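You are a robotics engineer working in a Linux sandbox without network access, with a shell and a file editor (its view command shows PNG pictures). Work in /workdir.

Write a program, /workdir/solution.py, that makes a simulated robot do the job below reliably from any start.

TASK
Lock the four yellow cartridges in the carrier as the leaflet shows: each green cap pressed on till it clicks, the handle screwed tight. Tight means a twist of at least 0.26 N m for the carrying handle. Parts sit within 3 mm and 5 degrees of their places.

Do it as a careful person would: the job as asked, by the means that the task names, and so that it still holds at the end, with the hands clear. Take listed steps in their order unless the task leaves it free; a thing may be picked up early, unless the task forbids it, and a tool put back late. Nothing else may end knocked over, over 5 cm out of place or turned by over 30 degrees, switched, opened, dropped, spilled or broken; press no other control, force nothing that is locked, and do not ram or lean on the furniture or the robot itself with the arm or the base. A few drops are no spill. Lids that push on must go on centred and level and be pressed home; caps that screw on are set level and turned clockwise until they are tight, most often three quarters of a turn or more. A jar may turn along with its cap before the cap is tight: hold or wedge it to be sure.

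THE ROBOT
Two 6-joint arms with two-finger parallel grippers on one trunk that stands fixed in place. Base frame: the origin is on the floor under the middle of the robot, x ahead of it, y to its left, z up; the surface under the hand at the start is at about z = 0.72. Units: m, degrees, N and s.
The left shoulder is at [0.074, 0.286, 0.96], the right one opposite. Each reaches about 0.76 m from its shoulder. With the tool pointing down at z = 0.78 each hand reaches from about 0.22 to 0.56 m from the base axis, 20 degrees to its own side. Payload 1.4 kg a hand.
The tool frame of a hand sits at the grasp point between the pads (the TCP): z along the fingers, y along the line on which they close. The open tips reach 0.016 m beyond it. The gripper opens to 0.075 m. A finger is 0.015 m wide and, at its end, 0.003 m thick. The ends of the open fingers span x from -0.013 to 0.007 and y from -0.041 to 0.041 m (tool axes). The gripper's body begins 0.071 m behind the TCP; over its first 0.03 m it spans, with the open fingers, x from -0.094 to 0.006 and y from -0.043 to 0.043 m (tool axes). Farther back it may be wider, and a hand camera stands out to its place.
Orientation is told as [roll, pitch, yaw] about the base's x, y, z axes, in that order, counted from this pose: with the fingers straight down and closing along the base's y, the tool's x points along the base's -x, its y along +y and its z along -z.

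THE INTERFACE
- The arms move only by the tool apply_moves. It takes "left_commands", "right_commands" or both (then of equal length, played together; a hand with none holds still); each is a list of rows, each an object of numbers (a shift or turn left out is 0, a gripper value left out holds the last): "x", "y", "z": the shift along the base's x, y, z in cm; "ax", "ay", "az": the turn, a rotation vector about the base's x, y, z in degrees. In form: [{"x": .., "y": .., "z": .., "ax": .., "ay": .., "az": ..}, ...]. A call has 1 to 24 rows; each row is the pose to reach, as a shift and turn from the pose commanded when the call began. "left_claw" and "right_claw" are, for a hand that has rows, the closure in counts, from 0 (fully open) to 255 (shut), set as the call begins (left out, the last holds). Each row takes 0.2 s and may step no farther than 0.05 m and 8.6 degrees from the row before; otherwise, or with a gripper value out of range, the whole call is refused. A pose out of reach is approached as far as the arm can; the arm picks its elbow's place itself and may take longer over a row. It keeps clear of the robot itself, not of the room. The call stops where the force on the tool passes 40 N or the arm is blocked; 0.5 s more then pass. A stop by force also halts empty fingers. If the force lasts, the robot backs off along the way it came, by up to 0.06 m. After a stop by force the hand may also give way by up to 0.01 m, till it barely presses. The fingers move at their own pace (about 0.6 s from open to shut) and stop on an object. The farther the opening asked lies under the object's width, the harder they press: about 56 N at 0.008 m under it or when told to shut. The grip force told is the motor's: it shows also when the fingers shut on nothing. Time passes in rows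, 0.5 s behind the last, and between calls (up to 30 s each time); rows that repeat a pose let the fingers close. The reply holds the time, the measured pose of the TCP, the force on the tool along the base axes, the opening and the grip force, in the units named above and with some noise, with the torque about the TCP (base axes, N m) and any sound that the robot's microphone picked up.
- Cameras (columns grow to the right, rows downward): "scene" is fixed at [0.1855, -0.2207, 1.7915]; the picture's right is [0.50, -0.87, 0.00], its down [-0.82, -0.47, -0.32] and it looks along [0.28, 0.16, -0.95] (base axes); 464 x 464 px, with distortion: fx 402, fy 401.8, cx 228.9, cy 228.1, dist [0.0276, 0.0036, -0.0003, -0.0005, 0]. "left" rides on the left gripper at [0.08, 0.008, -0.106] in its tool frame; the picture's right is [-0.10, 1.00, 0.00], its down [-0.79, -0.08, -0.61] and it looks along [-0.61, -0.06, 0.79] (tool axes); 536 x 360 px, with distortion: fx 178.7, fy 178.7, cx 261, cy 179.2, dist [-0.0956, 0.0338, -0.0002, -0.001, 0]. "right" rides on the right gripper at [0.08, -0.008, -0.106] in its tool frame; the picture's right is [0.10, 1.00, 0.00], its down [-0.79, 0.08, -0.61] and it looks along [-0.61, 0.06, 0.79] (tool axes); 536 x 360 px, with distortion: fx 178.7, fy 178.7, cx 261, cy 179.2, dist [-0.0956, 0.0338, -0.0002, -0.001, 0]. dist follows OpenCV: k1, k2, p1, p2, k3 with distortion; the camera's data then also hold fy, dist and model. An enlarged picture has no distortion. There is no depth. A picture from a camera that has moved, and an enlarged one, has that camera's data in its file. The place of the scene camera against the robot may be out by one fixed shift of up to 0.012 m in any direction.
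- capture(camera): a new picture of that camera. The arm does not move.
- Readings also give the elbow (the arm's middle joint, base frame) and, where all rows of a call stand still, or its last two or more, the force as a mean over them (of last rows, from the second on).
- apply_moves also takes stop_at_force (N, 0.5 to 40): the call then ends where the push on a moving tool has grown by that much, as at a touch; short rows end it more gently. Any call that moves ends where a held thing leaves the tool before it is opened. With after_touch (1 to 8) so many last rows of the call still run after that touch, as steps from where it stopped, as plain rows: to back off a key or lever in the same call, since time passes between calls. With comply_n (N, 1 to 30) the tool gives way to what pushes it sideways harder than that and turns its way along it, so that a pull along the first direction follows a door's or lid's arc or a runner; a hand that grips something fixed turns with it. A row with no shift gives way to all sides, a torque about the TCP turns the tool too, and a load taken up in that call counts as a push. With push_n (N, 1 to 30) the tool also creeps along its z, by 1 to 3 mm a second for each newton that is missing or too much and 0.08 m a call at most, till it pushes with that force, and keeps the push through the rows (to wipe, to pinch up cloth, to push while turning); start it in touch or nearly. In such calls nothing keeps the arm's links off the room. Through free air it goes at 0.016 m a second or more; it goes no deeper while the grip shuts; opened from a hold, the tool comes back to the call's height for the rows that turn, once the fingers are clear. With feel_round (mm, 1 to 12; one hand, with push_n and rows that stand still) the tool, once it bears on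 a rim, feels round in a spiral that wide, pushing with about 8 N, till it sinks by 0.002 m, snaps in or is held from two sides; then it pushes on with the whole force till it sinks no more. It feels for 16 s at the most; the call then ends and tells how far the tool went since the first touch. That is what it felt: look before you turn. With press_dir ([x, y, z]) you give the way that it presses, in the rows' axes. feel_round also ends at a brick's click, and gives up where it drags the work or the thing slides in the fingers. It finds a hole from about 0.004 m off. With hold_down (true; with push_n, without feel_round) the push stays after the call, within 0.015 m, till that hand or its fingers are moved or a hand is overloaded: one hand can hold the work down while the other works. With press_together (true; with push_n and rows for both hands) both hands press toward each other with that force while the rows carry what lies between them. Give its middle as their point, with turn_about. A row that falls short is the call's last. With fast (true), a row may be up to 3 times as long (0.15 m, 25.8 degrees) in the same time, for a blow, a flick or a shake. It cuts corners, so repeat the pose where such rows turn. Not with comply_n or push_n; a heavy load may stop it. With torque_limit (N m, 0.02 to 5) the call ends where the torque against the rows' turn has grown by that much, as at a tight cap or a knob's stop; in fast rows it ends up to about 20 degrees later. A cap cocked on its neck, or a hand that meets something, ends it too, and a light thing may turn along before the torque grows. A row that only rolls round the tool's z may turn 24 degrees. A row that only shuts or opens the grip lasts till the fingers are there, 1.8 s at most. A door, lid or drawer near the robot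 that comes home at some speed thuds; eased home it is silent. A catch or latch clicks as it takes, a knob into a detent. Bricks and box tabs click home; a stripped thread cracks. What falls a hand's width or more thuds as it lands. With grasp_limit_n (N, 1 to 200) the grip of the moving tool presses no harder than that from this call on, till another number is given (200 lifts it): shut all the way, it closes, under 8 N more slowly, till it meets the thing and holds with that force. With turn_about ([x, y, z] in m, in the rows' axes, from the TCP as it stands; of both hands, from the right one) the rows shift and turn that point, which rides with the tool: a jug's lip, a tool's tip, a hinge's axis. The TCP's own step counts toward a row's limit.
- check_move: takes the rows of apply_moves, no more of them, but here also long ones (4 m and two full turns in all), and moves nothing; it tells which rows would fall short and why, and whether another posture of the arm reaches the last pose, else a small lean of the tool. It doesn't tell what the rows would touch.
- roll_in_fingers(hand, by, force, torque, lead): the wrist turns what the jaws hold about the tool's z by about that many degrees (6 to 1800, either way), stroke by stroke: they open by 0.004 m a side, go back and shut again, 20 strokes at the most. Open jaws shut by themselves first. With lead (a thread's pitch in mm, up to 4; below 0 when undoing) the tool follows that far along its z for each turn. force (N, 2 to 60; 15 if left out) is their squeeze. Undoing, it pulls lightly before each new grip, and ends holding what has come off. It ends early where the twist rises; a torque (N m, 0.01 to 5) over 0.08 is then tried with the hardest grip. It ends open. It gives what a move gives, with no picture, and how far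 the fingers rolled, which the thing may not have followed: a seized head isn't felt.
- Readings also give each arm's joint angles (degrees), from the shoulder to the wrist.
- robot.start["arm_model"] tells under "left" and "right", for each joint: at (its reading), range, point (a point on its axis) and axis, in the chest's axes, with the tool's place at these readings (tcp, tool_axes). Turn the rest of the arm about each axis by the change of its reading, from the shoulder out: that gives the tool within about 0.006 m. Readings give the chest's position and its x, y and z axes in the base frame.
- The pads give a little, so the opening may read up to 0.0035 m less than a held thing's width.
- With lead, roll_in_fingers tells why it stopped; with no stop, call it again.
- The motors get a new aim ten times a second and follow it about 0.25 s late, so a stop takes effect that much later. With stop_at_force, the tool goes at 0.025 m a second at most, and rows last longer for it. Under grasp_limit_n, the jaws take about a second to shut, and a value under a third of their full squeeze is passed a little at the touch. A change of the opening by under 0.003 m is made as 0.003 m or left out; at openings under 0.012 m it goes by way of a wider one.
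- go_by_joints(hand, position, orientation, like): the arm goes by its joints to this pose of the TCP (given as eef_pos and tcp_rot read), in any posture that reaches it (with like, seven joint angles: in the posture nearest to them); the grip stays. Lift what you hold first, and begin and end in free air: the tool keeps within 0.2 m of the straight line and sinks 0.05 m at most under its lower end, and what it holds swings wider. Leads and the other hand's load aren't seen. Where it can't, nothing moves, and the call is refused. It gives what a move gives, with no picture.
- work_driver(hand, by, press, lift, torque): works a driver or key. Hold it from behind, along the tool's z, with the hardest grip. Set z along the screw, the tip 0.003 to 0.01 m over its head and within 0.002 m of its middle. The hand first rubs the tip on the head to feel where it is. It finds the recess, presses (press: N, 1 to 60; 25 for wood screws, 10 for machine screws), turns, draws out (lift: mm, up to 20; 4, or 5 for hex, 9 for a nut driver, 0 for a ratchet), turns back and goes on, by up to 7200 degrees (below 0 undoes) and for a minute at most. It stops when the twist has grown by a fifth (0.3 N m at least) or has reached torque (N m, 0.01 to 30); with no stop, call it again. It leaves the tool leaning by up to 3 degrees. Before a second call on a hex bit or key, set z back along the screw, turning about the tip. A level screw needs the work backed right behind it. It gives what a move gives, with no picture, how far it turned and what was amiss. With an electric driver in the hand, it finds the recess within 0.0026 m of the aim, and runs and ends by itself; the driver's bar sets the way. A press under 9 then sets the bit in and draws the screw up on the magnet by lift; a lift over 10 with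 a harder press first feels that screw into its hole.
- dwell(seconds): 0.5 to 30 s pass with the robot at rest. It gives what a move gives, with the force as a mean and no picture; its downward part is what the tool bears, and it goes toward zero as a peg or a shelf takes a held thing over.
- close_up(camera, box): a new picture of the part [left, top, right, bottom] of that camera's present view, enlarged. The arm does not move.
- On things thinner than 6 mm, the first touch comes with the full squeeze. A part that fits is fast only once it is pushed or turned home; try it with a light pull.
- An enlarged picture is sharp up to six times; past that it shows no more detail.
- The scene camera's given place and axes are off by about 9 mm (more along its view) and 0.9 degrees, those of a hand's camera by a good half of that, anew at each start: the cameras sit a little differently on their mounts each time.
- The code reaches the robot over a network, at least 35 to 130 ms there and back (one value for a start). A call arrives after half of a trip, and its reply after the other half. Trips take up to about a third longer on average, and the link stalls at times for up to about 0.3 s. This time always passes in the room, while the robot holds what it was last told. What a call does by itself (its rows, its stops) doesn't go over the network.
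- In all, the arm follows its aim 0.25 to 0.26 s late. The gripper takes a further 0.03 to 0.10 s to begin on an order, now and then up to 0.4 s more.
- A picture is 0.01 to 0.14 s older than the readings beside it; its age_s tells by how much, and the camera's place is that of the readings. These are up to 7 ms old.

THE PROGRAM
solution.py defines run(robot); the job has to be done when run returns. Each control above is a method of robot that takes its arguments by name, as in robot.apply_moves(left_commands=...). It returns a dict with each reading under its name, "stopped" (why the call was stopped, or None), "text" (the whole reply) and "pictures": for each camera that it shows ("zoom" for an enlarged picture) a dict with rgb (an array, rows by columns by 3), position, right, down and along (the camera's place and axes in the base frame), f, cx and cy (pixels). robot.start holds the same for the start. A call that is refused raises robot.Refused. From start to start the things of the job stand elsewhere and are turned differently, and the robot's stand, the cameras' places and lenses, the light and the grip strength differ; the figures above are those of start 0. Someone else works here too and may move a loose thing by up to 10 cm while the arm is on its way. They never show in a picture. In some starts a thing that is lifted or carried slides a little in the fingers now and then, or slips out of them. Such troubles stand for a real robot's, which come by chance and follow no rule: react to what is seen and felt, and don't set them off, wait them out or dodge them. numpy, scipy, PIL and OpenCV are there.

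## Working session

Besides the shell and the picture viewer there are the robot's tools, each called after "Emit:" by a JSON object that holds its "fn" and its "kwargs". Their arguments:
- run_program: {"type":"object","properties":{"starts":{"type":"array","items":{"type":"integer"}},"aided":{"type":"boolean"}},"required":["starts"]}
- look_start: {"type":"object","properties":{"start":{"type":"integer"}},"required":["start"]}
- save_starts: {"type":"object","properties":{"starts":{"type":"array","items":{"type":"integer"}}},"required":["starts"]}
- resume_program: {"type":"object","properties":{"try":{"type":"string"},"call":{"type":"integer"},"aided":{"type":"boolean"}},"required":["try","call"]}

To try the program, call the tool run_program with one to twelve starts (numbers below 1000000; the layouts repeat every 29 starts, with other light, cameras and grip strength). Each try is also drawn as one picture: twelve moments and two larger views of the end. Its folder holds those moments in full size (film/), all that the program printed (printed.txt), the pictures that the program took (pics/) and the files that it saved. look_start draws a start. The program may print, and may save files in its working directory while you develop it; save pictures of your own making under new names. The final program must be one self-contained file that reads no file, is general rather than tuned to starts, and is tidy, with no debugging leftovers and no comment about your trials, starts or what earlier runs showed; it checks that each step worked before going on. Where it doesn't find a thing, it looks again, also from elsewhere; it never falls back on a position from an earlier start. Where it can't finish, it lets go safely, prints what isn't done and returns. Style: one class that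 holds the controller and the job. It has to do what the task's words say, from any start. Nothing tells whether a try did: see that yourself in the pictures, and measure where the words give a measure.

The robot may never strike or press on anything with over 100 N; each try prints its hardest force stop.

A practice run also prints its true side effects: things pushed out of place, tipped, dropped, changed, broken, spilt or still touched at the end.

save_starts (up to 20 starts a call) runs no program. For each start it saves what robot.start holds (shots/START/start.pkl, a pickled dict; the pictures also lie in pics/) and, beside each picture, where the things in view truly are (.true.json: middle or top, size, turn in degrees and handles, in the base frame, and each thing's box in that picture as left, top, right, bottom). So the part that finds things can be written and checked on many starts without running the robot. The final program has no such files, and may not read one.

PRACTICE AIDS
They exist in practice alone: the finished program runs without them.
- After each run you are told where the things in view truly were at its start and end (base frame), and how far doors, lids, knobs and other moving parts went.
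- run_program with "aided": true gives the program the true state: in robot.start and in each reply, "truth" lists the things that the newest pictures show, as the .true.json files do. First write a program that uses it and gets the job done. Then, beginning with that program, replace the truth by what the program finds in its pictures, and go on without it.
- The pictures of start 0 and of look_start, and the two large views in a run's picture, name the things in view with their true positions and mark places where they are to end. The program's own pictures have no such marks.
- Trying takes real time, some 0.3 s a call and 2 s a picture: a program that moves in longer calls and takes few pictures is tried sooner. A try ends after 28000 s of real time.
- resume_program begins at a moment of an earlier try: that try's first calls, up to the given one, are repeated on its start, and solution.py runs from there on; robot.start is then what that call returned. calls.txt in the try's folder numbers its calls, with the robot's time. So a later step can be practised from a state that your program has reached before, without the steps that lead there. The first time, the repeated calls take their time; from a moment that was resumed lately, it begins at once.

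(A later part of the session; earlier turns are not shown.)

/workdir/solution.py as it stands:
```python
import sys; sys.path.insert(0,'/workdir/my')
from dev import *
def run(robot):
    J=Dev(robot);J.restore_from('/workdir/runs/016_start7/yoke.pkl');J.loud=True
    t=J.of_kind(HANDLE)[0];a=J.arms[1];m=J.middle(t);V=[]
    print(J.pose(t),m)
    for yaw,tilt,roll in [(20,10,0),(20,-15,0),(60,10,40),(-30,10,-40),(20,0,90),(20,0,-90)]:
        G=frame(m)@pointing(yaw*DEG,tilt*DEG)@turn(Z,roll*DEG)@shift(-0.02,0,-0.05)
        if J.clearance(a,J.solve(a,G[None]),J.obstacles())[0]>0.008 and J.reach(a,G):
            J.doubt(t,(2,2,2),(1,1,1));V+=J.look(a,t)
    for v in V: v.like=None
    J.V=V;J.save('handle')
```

View /workdir/my/a.png

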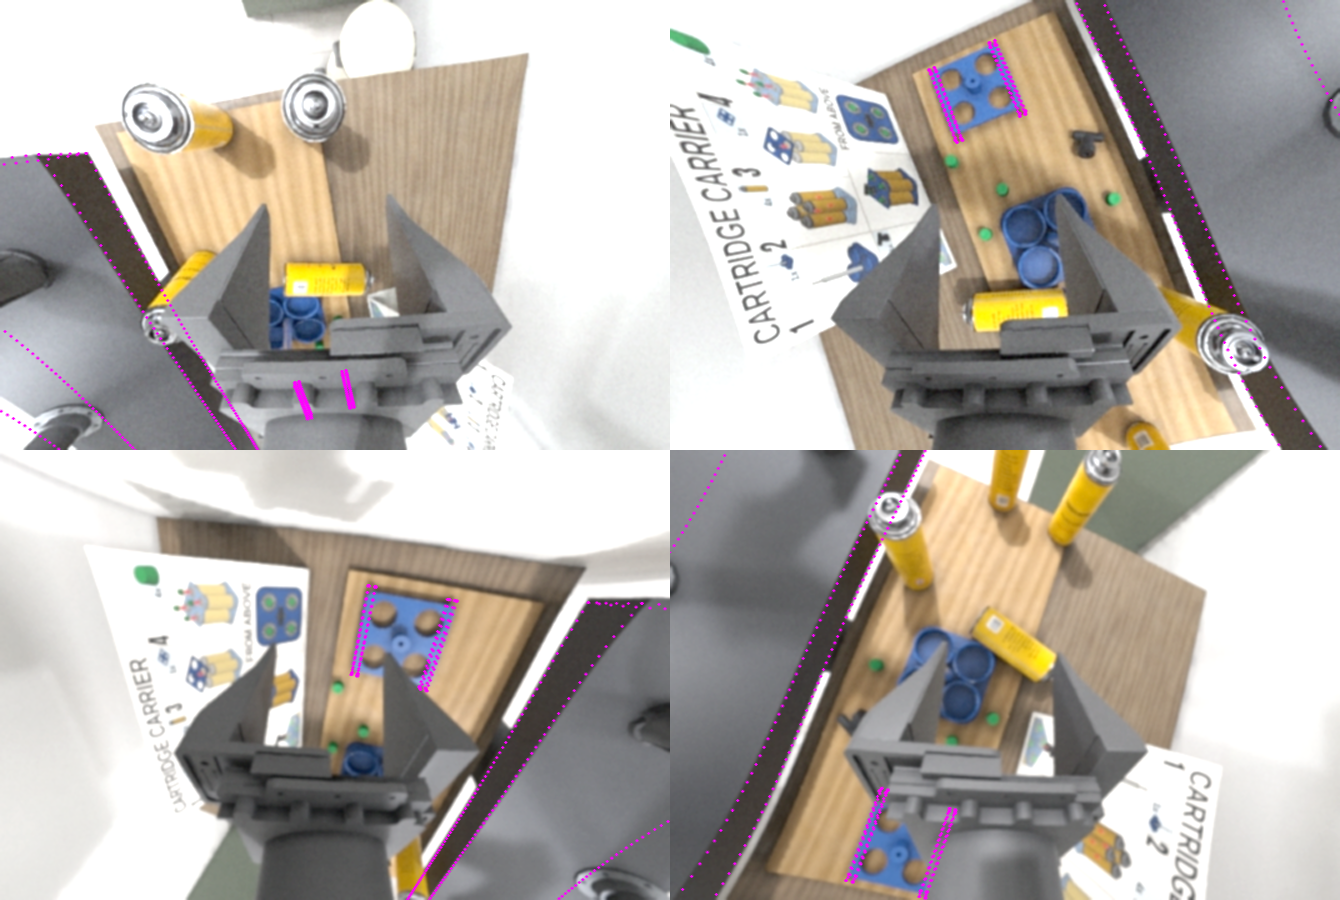

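```bash
cd /workdir/my; wc -l src/*; cat build.py; cat src/10_head.py src/20_parts.py
```

```text
  180 src/10_head.py
  124 src/20_parts.py
  235 src/30_vision.py
  222 src/40_core.py
  149 src/50_find.py
  154 src/60_move.py
  218 src/70_hands.py
 1282 total
import glob,sys
parts=sorted(glob.glob('/workdir/my/src/[0-9]*.py'))
src=''.join(open(p).read() for p in parts)
open('/workdir/my/job.py','w').write(src)
if 'final' in sys.argv: open('/workdir/solution.py','w').write(src)
print(len(src.splitlines()),'lines')
"""Lock four gas cartridges in their carrier: cartridges, yoke plate, stem caps, carrying handle.

The hand cameras match the outlines of the parts. One Kalman filter takes these matches and
keeps both the poses of the parts and the errors of the arms, so that all moves are planned in
true poses. Lengths are in metres and angles in radians; tables of dimensions are in millimetres.
"""
from functools import lru_cache
from itertools import product
from types import SimpleNamespace as Record

import cv2
import numpy as np
from numpy.linalg import inv, norm
from scipy.sparse.csgraph import dijkstra
from scipy.spatial import ConvexHull
from scipy.spatial.distance import cdist
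from scipy.spatial.transform import Rotation

MM = 1e-3
DEG = np.pi / 180
X, Y, Z = range(3)
EYE = np.eye(4)
UP = np.array([0.0, 0.0, 1.0])


# ---------------------------------------------------------------- poses

def frame(place, axes=np.eye(3)):
    """Pose matrix; this and the other pose helpers also take stacks."""
    place = np.asarray(place, float)
    pose = np.zeros(np.broadcast_shapes(place.shape[:-1], axes.shape[:-2]) + (4, 4))
    pose[..., :3, :3], pose[..., :3, 3], pose[..., 3, 3] = axes, place, 1
    return pose


def shift(x=0.0, y=0.0, z=0.0):
    return frame(np.stack(np.broadcast_arrays(x, y, z), -1))


def turn(axis, angle):
    pose = np.zeros(np.shape(angle) + (4, 4)) + EYE
    a, b = (axis + 1) % 3, (axis + 2) % 3
    pose[..., a, a] = pose[..., b, b] = np.cos(angle)
    pose[..., b, a], pose[..., a, b] = np.sin(angle), -np.sin(angle)
    return pose


def twist(step):
    """Pose for a step given as rotation vector and shift."""
    return frame(step[..., 3:], Rotation.from_rotvec(step[..., :3]).as_matrix())


def untwist(pose):
    return np.concatenate([Rotation.from_matrix(pose[..., :3, :3]).as_rotvec(), pose[..., :3, 3]], -1)


def adjoint(pose):
    """Matrix that rewrites a small step of this frame as a step of its parent frame."""
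    axes = pose[:3, :3]
    return np.block([[axes, 0 * axes], [np.cross(pose[:3, 3], axes.T).T, axes]])


def apply(pose, points):
    return points @ np.swapaxes(pose[..., :3, :3], -1, -2) + pose[..., None, :3, 3]


def between(start, end, shares):
    """Poses on the straight way from start to end."""
    return start @ twist(np.multiply.outer(shares, untwist(inv(start) @ end)))


def lean(pose):
    """Angle between the z axis of a pose and the vertical."""
    return np.arccos(np.clip(pose[..., 2, 2], -1, 1))


def heading(pose):
    return np.arctan2(pose[..., 1, 0], pose[..., 0, 0])


def pointing(yaw, tilt):
    """Tool axes with the fingers tilted from straight down toward the heading yaw."""
    return turn(Z, yaw) @ turn(Y, np.pi - tilt)


def ramp(value, low, high):
    return np.clip((value - low) / (high - low), 0, 1)


# ---------------------------------------------------------------- the arms

SIDES = {"left": 1, "right": -1}
JOINTS = [((0, 0, 0), Z), ((0.02, 0, 0), Y), ((0, 0, 0.264), Y),
          ((0.245, 0, 0.06), Y), ((0.074, 0, 0), Z), ((0, 0, 0), X)]
FLANGE = shift(0.1663, 0, -0.044) @ turn(Y, 90 * DEG)
JOINT_LOW = np.array([-110, -70, -54, -84, -82, -113]) * DEG
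JOINT_HIGH = np.array([110, 112, 80, 84, 82, 113]) * DEG
JOINT_LEVERS = np.array([0.45, 0.45, 0.4, 0.25, 0.2, 0.12])
LINK_MASSES = [(1, (0, 0, 0.13), 1.47), (2, (0.12, 0, 0.054), 0.98), (3, (0.05, 0, 0), 0.47),
               (4, (0, 0, 0), 0.4), (6, (-0.044, 0, -0.09), 0.6)]
JOINT_STIFFNESS = np.array([80, 80, 80, 10, 10, 10])
FULL_OPENING = 75 * MM
PARKED = np.array([0, -20, 10, 75, 0, 0]) * DEG
OUTLOOKS = np.array([[-35, 15, -5, 70, 30, 30], [-55, 0, 20, 60, 40, 105], [-5, 20, -15, 75, 15, 90],
                     [-35, 20, -10, 60, -45, 10], [-25, 35, -30, 75, -40, -100]]) * DEG  # for the left arm

# What is unknown about an arm: joint offsets, joint softness (per N m), the seats of the
# shoulder and of the camera, and a small wander of the tool that fades as the arm moves.
OFFSETS, SOFTNESS, SHOULDER, MOUNT, WANDER = (slice(i, i + 6) for i in range(0, 30, 6))
ERROR_MEAN = np.r_[np.zeros(6), np.array([0, 0.04, 0.07, 0.25, 0.7, 0.7]) * DEG, np.zeros(18)]
ERROR_SPREAD = np.r_[np.array([0.3, 1, 1, 2.5, 2.5, 2.5, 0.01, 0.03, 0.04, 0.2, 0.4, 0.4]) * DEG,
                     np.repeat([0.3 * DEG, 7 * MM, 0.45 * DEG, 4 * MM, 0.15 * DEG, 0.6 * MM], 3)]


def link_poses(joints):
    """Poses of the six links and the tool in the shoulder's frame."""
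    pose, poses = EYE, []
    for i, (offset, axis) in enumerate(JOINTS):
        pose = pose @ frame(offset) @ turn(axis, joints[..., i])
        poses.append(pose)
    return np.stack(poses + [pose @ FLANGE], -3)


def joints_for(tool):
    """Joint angles that put the tool at a pose in the shoulder's frame; a straight elbow if too far."""
    wrist = tool @ inv(FLANGE)
    swing = np.arctan2(wrist[..., 1, 3], wrist[..., 0, 3])
    wrist = turn(Z, -swing) @ wrist
    pitch = np.arctan2(-wrist[..., 2, 0], wrist[..., 0, 0])
    out = wrist[..., 0, 3] - 0.02 - 0.074 * np.cos(pitch)
    up = wrist[..., 2, 3] + 0.074 * np.sin(pitch)
    upper, fore, span = 0.264, np.hypot(0.245, 0.06), np.hypot(out, up)
    rise = np.arctan2(out, up) - np.arccos(np.clip((upper ** 2 + span ** 2 - fore ** 2) / (2 * upper * span), -1, 1))
    dip = np.arctan2(upper * np.cos(rise) - up, out - upper * np.sin(rise)) + np.arctan2(0.06, 0.245)
    return np.stack([swing, rise, dip - rise, pitch - dip, np.arcsin(np.clip(wrist[..., 1, 0], -1, 1)),
                     np.arctan2(-wrist[..., 1, 2], wrist[..., 1, 1])], -1)


def joint_room(joints):
    """Angle by which the joints keep within their ranges."""
    return np.minimum(joints - JOINT_LOW, JOINT_HIGH - joints).min(-1)


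def weight_torques(joints, masses):
    """Torques on the joints from masses, each given as link, place on the link and mass."""
    links = link_poses(joints)
    axes = np.stack([links[..., i, :3, axis] for i, (_, axis) in enumerate(JOINTS)], -2)
    torques = 0
    for link, place, mass in masses:
        lever = apply(links[..., link, :, :], np.array([place])) - links[..., :6, :3, 3]
        moment = lever[..., 0] * axes[..., 1] - lever[..., 1] * axes[..., 0]
        torques = torques + 9.81 * mass * moment * (np.arange(6) <= link)
    return torques


@lru_cache(maxsize=64)
def arm_lumps(side, opening):
    """The convex lumps of an arm, from the shoulder out: each a link and balls (x, y, z, radius) that cover it."""
    finger = []
    for z in (14.5, 10, 5, 0, -6, -13, -21, -30, -40, -52):
        radius = np.interp(z, [-55, -15, 16], [11, 3, 1.5])
        back = np.interp(z - radius, [-60, -40, 16], [-94, -50, -6])
        across = np.linspace(back + radius, 6 - radius, 2 if z > 2 else 3 if z > -25 else 4)
        finger += [(x, opening / MM / 2 + radius, z, radius) for x in across]
    lumps = [(1, [(0, 0, z, 45) for z in (90, 150, 210, 264)]),
             (2, [(x, 0, 60, 38) for x in (20, 75, 130, 185, 245)]),
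             (3, [(35, 0, 30, 38), (74, 0, 60, 36), (74, 0, 15, 36)]),
             (6, [(89, 8 * side, -118, 21)] + [(x, 4 * side, -120, 9) for x in (0, 20, 40, 60)]),
             (6, [(-44, 0, z, 31) for z in (-100, -130, -160)]),
             (6, [(x, y, -75, 13) for x in (-84, -64, -44, -24, -4) for y in (-30, -10, 10, 30)]),
             (6, finger), (6, np.multiply(finger, [1, -1, 1, 1]))]
    return [(link, np.array(balls, float) * MM) for link, balls in lumps]


def wrap(balls, pose=EYE):
    """Convex hull of balls: its corners and its planes."""
    ways = np.array(list(product((-1, 1), repeat=3))) * 0.75
    hull = ConvexHull(apply(pose, (balls[:, None, :3] + (balls[:, None, 3:] + MM) * ways).reshape(-1, 3)))
    return hull.points[hull.vertices], hull.equations


# ---------------------------------------------------------------- the parts

OTHER, BLUE, GREEN, YELLOW, BLACK, STEEL = range(6)
TABLE_TOP, BOARD_TOP = 0.72, 0.735
BOARD_MIDDLE, BOARD_HALF = np.array([-0.02, 0]), np.array([0.165, 0.44])  # seen from the carrier
POCKETS = np.array([[40, -40], [40, 40], [-40, -40], [-40, 40]]) * MM


def lathe(profile, paint, at=EYE, smooth=()):
    """Solid of revolution from (radius, height) corners; the smooth corners show no edge."""
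    profile = np.array(profile, float) * MM
    return Record(profile=profile, paint=np.broadcast_to(paint, len(profile) - 1), at=at, smooth=smooth)


def plate(half, corner, thickness, hole=0):
    """Square plate with round corners and perhaps a hole over each pocket."""
    return Record(profile=None, half=half * MM, corner=corner * MM, top=thickness * MM, hole=hole * MM, at=EYE)


def block(half_x, half_y, low, high, corner=0, at=EYE):
    """Obstacle: a box whose upright edges are rounded."""
    return Record(half=np.array([half_x, half_y, (high - low) / 2]) * MM, corner=corner * MM,
                  at=at @ shift(z=(low + high) / 2 * MM))


def drum(radius, low, high, at=EYE):
    return block(radius, radius, low, high, radius, at)


def block_distance(box, points):
    """Signed distance from a block of points given in its own frame."""
    over = np.abs(points) - box.half
    x, y, z = over[..., 0] + box.corner, over[..., 1] + box.corner, over[..., 2]
    side = np.hypot(np.maximum(x, 0), np.maximum(y, 0)) + np.minimum(np.maximum(x, y), 0) - box.corner
    return np.hypot(np.maximum(side, 0), np.maximum(z, 0)) + np.minimum(np.maximum(side, z), 0)


def block_skin(box):
    """Points spread over the surface of a block."""
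    grid = np.array(list(product(*(np.linspace(-1, 1, max(2, int(2 * half / 0.02) + 2)) for half in box.half))))
    points = grid[np.abs(grid).max(1) == 1] * box.half
    core = np.clip(points[:, :2], box.corner - box.half[:2], box.half[:2] - box.corner)
    out = points[:, :2] - core
    points[:, :2] = core + out * np.minimum(1, box.corner / (norm(out, axis=1, keepdims=True) + 1e-9))
    return apply(box.at, points)


def part(name, colour, middle, mass, solids, blocks, rests):
    """A kind of part; rests are its stable poses over a point of a flat top, the usual one first."""
    return Record(name=name, colour=colour, middle=np.array([0, 0, middle * MM]), mass=mass, solids=solids,
                  blocks=blocks, rests=rests, skin=np.vstack([block_skin(box) for box in blocks]))


def lying(height, tilt, middle):
    return shift(z=height * MM) @ turn(X, tilt * DEG) @ shift(z=-middle * MM)


BAR = shift(z=40.5 * MM) @ turn(Y, 90 * DEG)
CARRIER = part(
    "carrier", BLUE, 20, 0.5,
    [plate(82.3, 30, 7.4), lathe([(9, 7.4), (9, 180), (3.8, 180), (3.8, 216), (0, 216)], STEEL)]
    + [lathe([(38.6, 7.4), (38.6, 28.8), (35.5, 28.8), (33.9, 26.3), (33.9, 7.4)], BLUE, shift(*at), smooth=(2,))
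       for at in POCKETS],
    [block(81, 81, 0, 30, 35), drum(9, 0, 180), drum(4.5, 180, 216)], [EYE])
CARTRIDGE = part(
    "cartridge", YELLOW, 85, 0.39,
    [lathe([(0, 0), (33, 0), (33, 3), (32.55, 3), (32.55, 158.6), (33.2, 158.6), (33.2, 163), (29, 165), (24, 173),
            (16, 178), (19.5, 180), (16.5, 182), (5.5, 182), (5.5, 184), (2, 184), (2, 191), (0, 191)],
           [STEEL] * 3 + [YELLOW] + [STEEL] * 12)],
    [drum(33, 0, 166), drum(21, 166, 182), drum(4, 182, 191)], [EYE, lying(33, 90, 85)])
YOKE = part(
    "yoke plate", BLUE, 6, 0.12,
    [plate(75, 14, 4, 24.4), lathe([(14.9, 4), (14.9, 26), (4.5, 26), (4.5, 0)], BLUE)],
    [block(75, 75, 0, 4, 13), drum(15, 4, 26)], [shift(z=10 * MM)])
CAP = part(
    "cap", GREEN, 9, 0.005,
    [lathe([(0, 0), (12.4, 0), (12.4, 1), (10.9, 16.4), (0, 16.4)], GREEN, smooth=(2,))],
    [drum(12.4, 0, 17)], [EYE, lying(16.8, 180, 0), lying(11.7, 95, 8)])
HANDLE = part(
    "handle", BLACK, 25, 0.04,
    [lathe([(0, 0), (16, 0), (16, 14.3), (10.7, 14.3), (10.7, 36), (0, 36)], BLACK),
     lathe([(0, -29), (7.2, -29), (8.7, -27.5), (8.7, 27.5), (7.2, 29), (0, 29)], BLACK, BAR)],
    [drum(16, 0, 14), drum(11, 14, 40), drum(8.5, -29, 29, BAR)], [lying(12.6, 103, 25), EYE])


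ASIDES = np.array([radius * turn(Z, angle * DEG)[:2, 0] for radius, angles in
                   ((0, [0]), (1, [180, 60, 300, 120, 240, 0]), (1.8, [150, 210, 90, 270, 30, 330])) for angle in angles])
YAWS = turn(Z, np.arange(36) * 10 * DEG)


def grasp_at(height, tilt, slide):
    """Pose of a tool that closes along a part's x axis, at a height, with that spot a slide beyond the TCP."""
    return shift(z=height * MM) @ turn(Z, 90 * DEG) @ pointing(0, tilt * DEG) @ shift(z=-slide * MM)


def opening_for(width):
    return min(width + 22 * MM, FULL_OPENING)


def holds(kind, approach, period, choices):
    """Give a part its grasps, each a width, a height, a tilt, a slide and a cost. It looks alike every period of YAWS."""
    kind.approach, kind.period = approach * MM, period
    kind.yaws = np.arange(len(YAWS)) % (period if kind is HANDLE else 1) == 0
    kept = []
    for width, *place, cost in choices:
        grasp = grasp_at(*place)
        balls = np.vstack([balls for _, balls in arm_lumps(1, opening_for(width * MM))[3:]])
        balls[:, 1] -= np.where(balls[:, 2] > -0.06, np.sign(balls[:, 1]), 0) * (opening_for(width * MM) - width * MM) / 2
        gaps = np.min([block_distance(box, apply(inv(box.at) @ grasp, balls[:, :3])) for box in kind.blocks], 0)
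        if (gaps - balls[:, 3] > np.where(balls[:, 2] > -0.06, -1, 7) * MM).all():
            kept.append((grasp, width * MM, cost))
    kind.grasps, kind.widths, kind.costs = map(np.array, zip(*kept))


holds(CARTRIDGE, 85, 1, [(65, height, tilt, 0, abs(height - 142) / 60 + min(abs(tilt - 25) / 70, 1) ** 2)
                         for height in (148, 138, 120, 100, 85, 65, 45, 30) for tilt in range(-150, 151, 10)
                         if height > 110 and -50 <= tilt <= 100 or 70 < height < 110 or height < 70 and tilt > 110])
holds(YOKE, 55, 9, [(30, 17, tilt, slide, (tilt / 60) ** 2 + slide / 20) for slide in (5, 8) for tilt in range(-20, 51, 5)])
holds(CAP, 55, 1, [(23, 13, tilt, 11, (tilt / 40) ** 2) for tilt in range(-70, 71, 5)]
      + [(23, 9, tilt, 12, 2) for tilt in range(-175, 181, 5) if abs(tilt) > 35])
holds(HANDLE, 60, 18, [(width, height, tilt, slide, (tilt / 90) ** 2 + slide / 10)
                       for width, height, slide in ((58, 40.5, 7), (58, 40.5, 12), (58, 40.5, 14), (32, 7, 10))
                       for tilt in range(-170, 171, 10)])
```

```bash
cd /workdir/my; cat src/40_core.py src/50_find.py
```

```text
# ---------------------------------------------------------------- the job

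class CarrierJob:
    """The controller of both arms and the job that it does."""

    def __init__(self, robot):
        self.robot = robot
        self.arms = []
        for i, (name, side) in enumerate(SIDES.items()):
            shoulder = shift(*robot.start["chest position"]) @ shift(0.06, 0.3 * side)
            self.arms.append(Record(name=name, side=side, slots=slice(30 * i, 30 * i + 30), shoulder=shoulder,
                                    errors=ERROR_MEAN.copy(), held=None, load=(6, UP, 0), aim=None, white=np.ones(3)))
        self.covariance = np.diag(np.tile(ERROR_SPREAD, 2) ** 2)
        self.things = []
        self.carrier = self.board = None
        self.body = [block(300, 440, 0, 860, at=shift(-0.135)), drum(50, 860, 1800, shift(-0.1)),
                     *(drum(50, -100, 20, arm.shoulder) for arm in self.arms)]
        self.furniture = [block(400, 700, 0, 950, at=shift(0.6))]
        self.read(robot.start)
        for arm in self.arms:
            arm.aim = arm.reading

    # ------------------------------------------------------------ where arms and things truly are

    def read(self, reply):
        """Take the readings of a reply."""
        self.reply = reply
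        for arm in self.arms:
            axes = Rotation.from_euler("xyz", reply[arm.name + "_tcp_rot"], degrees=True).as_matrix()
            arm.reading = frame(reply[arm.name + "_eef_pos"], axes) @ pointing(0, 0)
            joints = joints_for(inv(arm.shoulder) @ arm.reading)
            if arm.aim is not None:
                self.fade_wander(arm, np.abs(joints - arm.joints) @ JOINT_LEVERS)
            arm.joints, arm.opening = joints, reply[arm.name + "_width"]

    def fade_wander(self, arm, travel):
        kept, slots = np.exp(-travel / 0.2), np.arange(arm.slots.start, arm.slots.stop)[WANDER]
        arm.errors[WANDER] *= kept
        self.covariance[slots] *= kept
        self.covariance[:, slots] *= kept
        self.covariance[slots, slots] += (1 - kept ** 2) * ERROR_SPREAD[WANDER] ** 2

    def true_joints(self, arm):
        sag = arm.errors[SOFTNESS] * weight_torques(arm.joints, LINK_MASSES + [arm.load])
        return arm.joints + arm.errors[OFFSETS] + sag

    def true_links(self, arm, joints):
        links = arm.shoulder @ twist(arm.errors[SHOULDER]) @ link_poses(joints)
        links[..., 6, :, :] = links[..., 6, :, :] @ twist(arm.errors[WANDER])
        return links

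    def tool(self, arm):
        return self.true_links(arm, self.true_joints(arm))[6]

    def solve(self, arm, tool):
        """True joint angles for true poses of the tool."""
        return joints_for(inv(arm.shoulder @ twist(arm.errors[SHOULDER])) @ tool @ inv(twist(arm.errors[WANDER])))

    def tool_with_slopes(self, arm, joints, load, mount=None):
        """True pose of the tool, or of the camera on its mount, and how it changes with the unknowns."""
        errors = arm.errors + np.vstack([np.zeros(30), 1e-6 * np.eye(30)])
        joints = joints + errors[:, OFFSETS] + errors[:, SOFTNESS] * weight_torques(joints, LINK_MASSES + [load])
        poses = arm.shoulder @ twist(errors[:, SHOULDER]) @ link_poses(joints)[:, 6] @ twist(errors[:, WANDER])
        if mount is not None:
            poses = poses @ mount @ twist(errors[:, MOUNT])
        slopes = np.zeros((6, len(self.covariance)))
        slopes[:, arm.slots] = untwist(inv(poses[0]) @ poses[1:]).T / 1e-6
        return poses[0], slopes

    def pose_with_slopes(self, thing):
        """True pose of a thing, which may ride on an arm or on the carrier, and its slopes."""
        if thing.on is None:
            under, slopes = EYE, np.zeros((6, len(self.covariance)))
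        elif thing.on in self.arms:
            under, slopes = self.tool_with_slopes(thing.on, thing.on.joints, thing.on.load)
        else:
            under, slopes = self.pose_with_slopes(thing.on)
        slopes = adjoint(inv(thing.pose)) @ slopes
        slopes[:, thing.slots] += np.eye(6)
        return under @ thing.pose, slopes

    def pose(self, thing):
        if thing.on in self.arms:
            return self.tool(thing.on) @ thing.pose
        return thing.pose if thing.on is None else self.pose(thing.on) @ thing.pose

    def middle(self, thing):
        return apply(self.pose(thing), thing.kind.middle)[0]

    def new_thing(self, kind):
        count = len(self.covariance)
        self.covariance = np.pad(self.covariance, (0, 6))
        self.things.append(Record(slots=slice(count, count + 6), kind=kind, pose=EYE, on=None, done=False, match=None))
        return self.things[-1]

    def believe(self, thing, on, pose, turns, shifts, pivot=None):
        """Start afresh with a thing's pose on its support, with spreads (degrees, mm) along the support's axes."""
        thing.on, thing.pose = on, pose
        self.covariance[thing.slots] = self.covariance[:, thing.slots] = 0
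        self.doubt(thing, turns, shifts, pivot)

    def doubt(self, thing, turns, shifts, pivot=None):
        pivot = apply(thing.pose, thing.kind.middle)[0] if pivot is None else pivot
        spread = adjoint(inv(thing.pose) @ frame(pivot)) * np.r_[np.multiply(turns, DEG), np.multiply(shifts, MM)]
        self.covariance[thing.slots, thing.slots] += spread @ spread.T

    def correct(self, step):
        for arm in self.arms:
            arm.errors = arm.errors + step[arm.slots]
        for thing in self.things:
            thing.pose = thing.pose @ twist(step[thing.slots])

    # ------------------------------------------------------------ looking

    def balls(self, arm, joints=None, opening=None):
        """Middles and radii of the balls that cover an arm."""
        links = self.true_links(arm, self.true_joints(arm) if joints is None else joints)
        lumps = arm_lumps(arm.side, arm.opening if opening is None else opening)
        middles = np.concatenate([apply(links[..., link, :, :], balls[:, :3]) for link, balls in lumps], -2)
        return middles, np.concatenate([balls[:, 3] for _, balls in lumps])

    def other(self, arm):
        return self.arms[arm is self.arms[0]]

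    def camera(self, view):
        return self.tool_with_slopes(view.arm, view.joints, view.load, view.mount)

    def picture(self, arm, box=None):
        """A new view of a hand camera, whole or enlarged."""
        if box is None:
            shot = self.robot.capture(camera=arm.name)["pictures"][arm.name]
        else:
            shot = self.robot.close_up(camera=arm.name, box=[int(edge) for edge in box])["pictures"]["zoom"]
        axes = Rotation.from_matrix(np.c_[shot["right"], shot["down"], shot["along"]]).as_matrix()
        image = cv2.GaussianBlur(np.asarray(shot["rgb"] / arm.white, np.float32), (0, 0), 0.8)
        other = self.other(arm)
        links = self.true_links(other, self.true_joints(other))
        return Record(arm=arm, joints=arm.joints, load=arm.load, image=image, like=likeness(image),
                      mount=inv(arm.reading) @ frame(shot["position"], axes),
                      focal=np.array([shot["f"], shot.get("fy") or shot["f"]]),
                      centre=np.array([shot["cx"], shot["cy"]]),
                      distortion=np.zeros(5) if shot.get("dist") is None else shot["dist"],
                      hand=[wrap(balls) for _, balls in arm_lumps(arm.side, arm.opening)[-4:]],
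                      beside=[wrap(balls, links[link]) for link, balls in arm_lumps(other.side, other.opening)])

    def balance_white(self, view):
        """Take the camera's colour cast from the grey fingers."""
        mask = np.zeros(view.image.shape[:2], np.uint8)
        for corners, _ in self.robot_in(view, EYE)[2:4]:
            cv2.fillConvexPoly(mask, cv2.convexHull(project(view, corners).astype(np.int32)), 1)
        grey = view.image[cv2.erode(mask, np.ones((25, 25))) > 0] + 0.1
        view.arm.white = view.arm.white * np.median(grey / grey.mean(1, keepdims=True), 0)

    def robot_in(self, view, camera):
        """The hulls of the robot that may hide things in a view, in the camera's frame."""
        mount = view.mount @ twist(view.arm.errors[MOUNT])
        return [(apply(inv(eye), corners), planes @ eye)
                for eye, hulls in ((mount, view.hand), (camera, view.beside)) for corners, planes in hulls]

    def sightings(self, view, things):
        """For each of the things in a view: its pose seen from the camera, the slopes of that, its edges."""
        camera, camera_slopes = self.camera(view)
        scene = [(inv(camera) @ self.pose(thing), thing.kind) for thing in self.things]
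        hulls, found = self.robot_in(view, camera), []
        for thing in things:
            pose, slopes = self.pose_with_slopes(thing)
            pose = inv(camera) @ pose
            edges = visible_edges(view, pose, thing.kind, scene, hulls)
            if len(edges.points) >= 8:
                found.append(Record(thing=thing, pose=pose, edges=edges, edge_slopes=edge_slopes(view, pose, edges),
                                    slopes=slopes - adjoint(inv(pose)) @ camera_slopes))
        return found

    def measure(self, view, sighting, stage):
        """Seek the edges of a sighting, from stage to stage in a narrower band."""
        edges, outward = sighting.edges, sighting.edge_slopes[:, :6] @ sighting.slopes
        spread = np.sqrt(((outward @ self.covariance) * outward).sum(1).mean())
        sighting.finest = 2.5 + 0.6 * MM * np.median(norm(sighting.edge_slopes[:, 3:6], axis=1))
        sighting.reach = max(sighting.finest, min(3 * spread + 1, 45) * 0.55 ** stage)
        if stage == 0 and sighting.reach > 8:
            sighting.offsets = edges.normals @ slide_edges(view, edges, sighting.thing.kind.colour, sighting.reach)
            sighting.strength = np.full(len(edges.points), 0.5)
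        else:
            sighting.offsets, sighting.strength = seek_edges(view, edges, sighting.reach)
        sighting.misses = sighting.offsets

    def absorb(self, view, things):
        """Iterated Kalman update from a view. Leaves in each thing the share of its outline that matched."""
        count = len(self.covariance)
        moved, last = np.zeros(count), False
        for thing in things:
            thing.match = None
        for stage in range(9):
            sightings = self.sightings(view, things)
            for seen in sightings:
                self.measure(view, seen, stage)
                if last:
                    hits = (seen.strength > 0.25) & (np.abs(seen.offsets) < 0.55 * seen.finest)
                    outer = ~seen.edges.inner * np.where(seen.edges.paint == STEEL, 0.3, 1)
                    seen.thing.match = hits @ outer / outer.sum() if outer.sum() > 6 else None
            if last:
                sightings = [seen for seen in sightings if (seen.thing.match or 0) > 0.45]
            for softness in (1, 0.6, 0.45):
                information, pull = np.zeros((count, count)), np.zeros(count)
                for seen in sightings:
                    weights = seen.strength / (1 + (seen.misses / (softness * seen.reach)) ** 2) ** 2
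                    weights = weights * np.where(seen.edges.paint == STEEL, 0.3, 1) * (3 / seen.reach) ** 2
                    square, line = edge_information(seen.pose, seen.edge_slopes, seen.offsets, weights)
                    information += seen.slopes.T @ square @ seen.slopes
                    pull += seen.slopes.T @ line
                gain = np.linalg.solve(np.eye(count) + self.covariance @ information, self.covariance)
                step = gain @ (pull + information @ moved) - moved
                for seen in sightings:
                    seen.misses = seen.offsets - seen.edge_slopes[:, :6] @ seen.slopes @ step
            self.correct(step)
            moved += step
            if last:
                break
            last = stage == 7 or all(seen.reach <= seen.finest for seen in sightings)
        self.covariance = (gain + gain.T) / 2

    # ------------------------------------------------------------ finding things

    def inside_board(self, places):
        """How far places (x, y) lie within the rim of the board."""
        if self.board is None:
            return np.ones(np.shape(places)[:-1])
        return (BOARD_HALF - np.abs((places - self.board[:2, 3]) @ self.board[:2, :2])).min(-1)

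    def floor(self, places):
        return np.where(self.inside_board(places) > 0, BOARD_TOP, TABLE_TOP)

    def uncovered(self, view, things):
        """Mask of the pixels in which neither the robot nor one of these things shows."""
        camera = self.camera(view)[0]
        mask = np.ones(view.image.shape[:2], np.uint8)
        shapes = [corners for corners, _ in self.robot_in(view, camera)]
        shapes += [apply(inv(camera) @ self.pose(thing), block_skin(box)) for thing in things for box in thing.kind.blocks]
        for corners in shapes:
            corners = corners[corners[:, 2] > 0.25 * norm(corners, axis=1)]
            if len(corners) > 2:
                cv2.fillConvexPoly(mask, cv2.convexHull(project(view, corners).astype(np.int32)), 0)
        return cv2.erode(mask, np.ones((3, 3))).astype(np.float32)

    def overhead(self, views, masks, colour, height):
        """Map of the table: how well the views agree on a colour at a height over it."""
        points = np.dstack([TABLE_CELLS, self.floor(TABLE_CELLS) + height])
        total, weight = 0, 0.4
        for view, mask in zip(views, masks):
            camera = self.camera(view)[0]
            pixels = project(view, apply(inv(camera), points))
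            seen = sample(mask, pixels, cv2.BORDER_CONSTANT) * ramp(norm(points - camera[:3, 3], axis=2), 0.95, 0.55)
            total, weight = total + seen * sample(np.ascontiguousarray(view.like[..., colour]), pixels), weight + seen
        return (total / weight).astype(np.float32)

    def guesses(self, kind, rest, views):
        """Places where a part may rest in this way, likeliest first: each a score and the poses that fit there."""
        masks = [self.uncovered(view, self.things) for view in views]
        if kind is CARTRIDGE:  # its steel top may hide all of its yellow
            masks = [mask * (1 - 0.8 * view.like[..., STEEL]) for mask, view in zip(masks, views)]
        height = apply(rest, kind.middle)[0, 2]
        levels = {0: 1} if height < 0.06 else {-0.13: -0.3, -0.07: 0.4, 0: 0.4, 0.06: 0.4, 0.13: -0.3}
        evidence = sum(weight * self.overhead(views, masks, kind.colour, height + h) for h, weight in levels.items())
        angles, filters = zip(*footprints(kind, rest))
        scores = np.array([cv2.filter2D(evidence, -1, kernel, borderType=cv2.BORDER_CONSTANT) for kernel in filters])
        poses = turn(Z, np.array(angles)) @ rest
        for _ in range(6):
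            best = np.unravel_index(scores.argmax(), scores.shape)
            if scores[best] < 0.2:
                break
            near = norm(TABLE_CELLS - TABLE_CELLS[best[1:]], axis=2) < np.ptp(kind.skin, axis=0).min() / 2 + 0.01
            places, rivals, chosen = TABLE_CELLS[near], scores[:, near], []
            for i in np.argsort(-rivals.max(1)):
                if rivals[i].max() > 0.8 * scores[best] and all(pose[:3, 2] @ poses[i][:3, 2] < 0.5 for pose in chosen):
                    place = places[rivals[i].argmax()]
                    chosen.append(shift(*place, self.floor(place)) @ poses[i])
            yield scores[best], chosen[:3]
            scores[:, near] = 0

    def rest(self, thing, pose, spread):
        """Believe that a thing rests at about this pose. At the board's rim its height and tilt are open."""
        at_rim = abs(self.inside_board(apply(pose, thing.kind.middle)[0, :2])) < 0.025
        tilt = 0.15 if lean(pose) % np.pi < DEG else 15 if at_rim else 2 if thing.kind is HANDLE else 0.5
        height = 10 if at_rim or thing.kind is YOKE else 0.4
        self.believe(thing, None, pose, (tilt, tilt, 6), (spread, spread, height))

    def snapshot(self):
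        return (self.covariance.copy(), [arm.errors.copy() for arm in self.arms],
                [(thing, thing.on, thing.pose) for thing in self.things])

    def restore(self, snapshot):
        self.covariance = snapshot[0].copy()
        for arm, errors in zip(self.arms, snapshot[1]):
            arm.errors = errors.copy()
        for thing, on, pose in snapshot[2]:
            thing.on, thing.pose = on, pose

    def by_showing(self, thing, views):
        """The views that show a thing, those that show most of it first."""
        shown = [sum(len(seen.edges.points) for seen in self.sightings(view, [thing])) for view in views]
        return [views[i] for i in np.argsort(shown)[::-1] if shown[i]]

    def fill(self, thing, view):
        """Area in pixels by which the paints agree rather than disagree with the thing's pose."""
        camera = self.camera(view)[0]
        pose = inv(camera) @ self.pose(thing)
        skin = apply(pose, thing.kind.skin)
        skin = skin[:, :2] / np.maximum(skin[:, 2:], 0.03)
        low, high = skin.min(0) - 0.01, skin.max(0) + 0.01
        rays = np.c_[np.array(list(product(*np.linspace(low, high, 70).T))), np.ones(4900)]
        depth, paint = cast([(pose, thing.kind)], rays)
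        others = [(inv(camera) @ self.pose(other), other.kind) for other in self.things if other is not thing]
        pixels = project(view, rays)[None]
        like = np.choose(paint, [sample(np.ascontiguousarray(view.like[..., i]), pixels)[0] for i in range(6)])
        seen = sample(self.uncovered(view, []), pixels, cv2.BORDER_CONSTANT)[0] * (depth < cast(others, rays)[0])
        return (like - 0.4) @ seen * np.prod((high - low) * view.focal) / 4900

    def choose_pose(self, thing, poses, views, spread):
        """Fit a resting thing from each of some rival poses and keep the best fit; its mean match."""
        before, trials = self.snapshot(), []
        for pose in poses:
            self.rest(thing, pose, spread)
            matches = []
            for view in self.by_showing(thing, views)[:4]:
                self.absorb(view, [thing])
                matches += [thing.match] if thing.match is not None else []
            fill = sum(self.fill(thing, view) for view in views) if len(poses) > 1 else 0
            trials.append(Record(match=sum(matches) / (len(matches) + 0.1), fill=fill, after=self.snapshot()))
            self.restore(before)
        self.note("rivals", thing, poses, trials)
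        least = max(0.45, 0.75 * max(trial.match for trial in trials))
        best = max(trials, key=lambda trial: (trial.match > least, trial.fill))
        if best.match > least:
            self.restore(best.after)
        return best.match > least

    def find(self, thing, views, spread=8):
        """Search the views for a thing that is not one of the others known. It is dropped if not found."""
        for rest in thing.kind.rests:
            self.things.remove(thing)
            guesses = list(self.guesses(thing.kind, rest, views))
            self.things.append(thing)
            if any(self.choose_pose(thing, poses, views, spread) for _, poses in guesses):
                return True
        self.things.remove(thing)
        return False

    def find_carrier(self, views):
        """Find the carrier in the single view that shows it best, as the arms are not yet known well."""
        best = [max([score for score, _ in self.guesses(CARRIER, EYE, [view])], default=0) for view in views]
        for i in np.argsort(best)[::-1]:
            carrier = self.new_thing(CARRIER)
            if self.find(carrier, [views[i]], 25):
                for view in self.by_showing(carrier, views[:i] + views[i + 1:]):
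                    self.absorb(view, [carrier])
                return carrier
        return None

    def refit(self, views):
        """Go through the views once more with all known things, giving less weight to the first fits."""
        self.covariance[:60, :60] += np.diag(np.tile(0.2 * ERROR_SPREAD, 2) ** 2)
        for thing in self.things:
            self.doubt(thing, (0, 0, 1), (3, 3, 0))
        for view in views:
            self.fade_wander(view.arm, 1)
            self.absorb(view, self.things)

    def note(self, *what):
        pass
```

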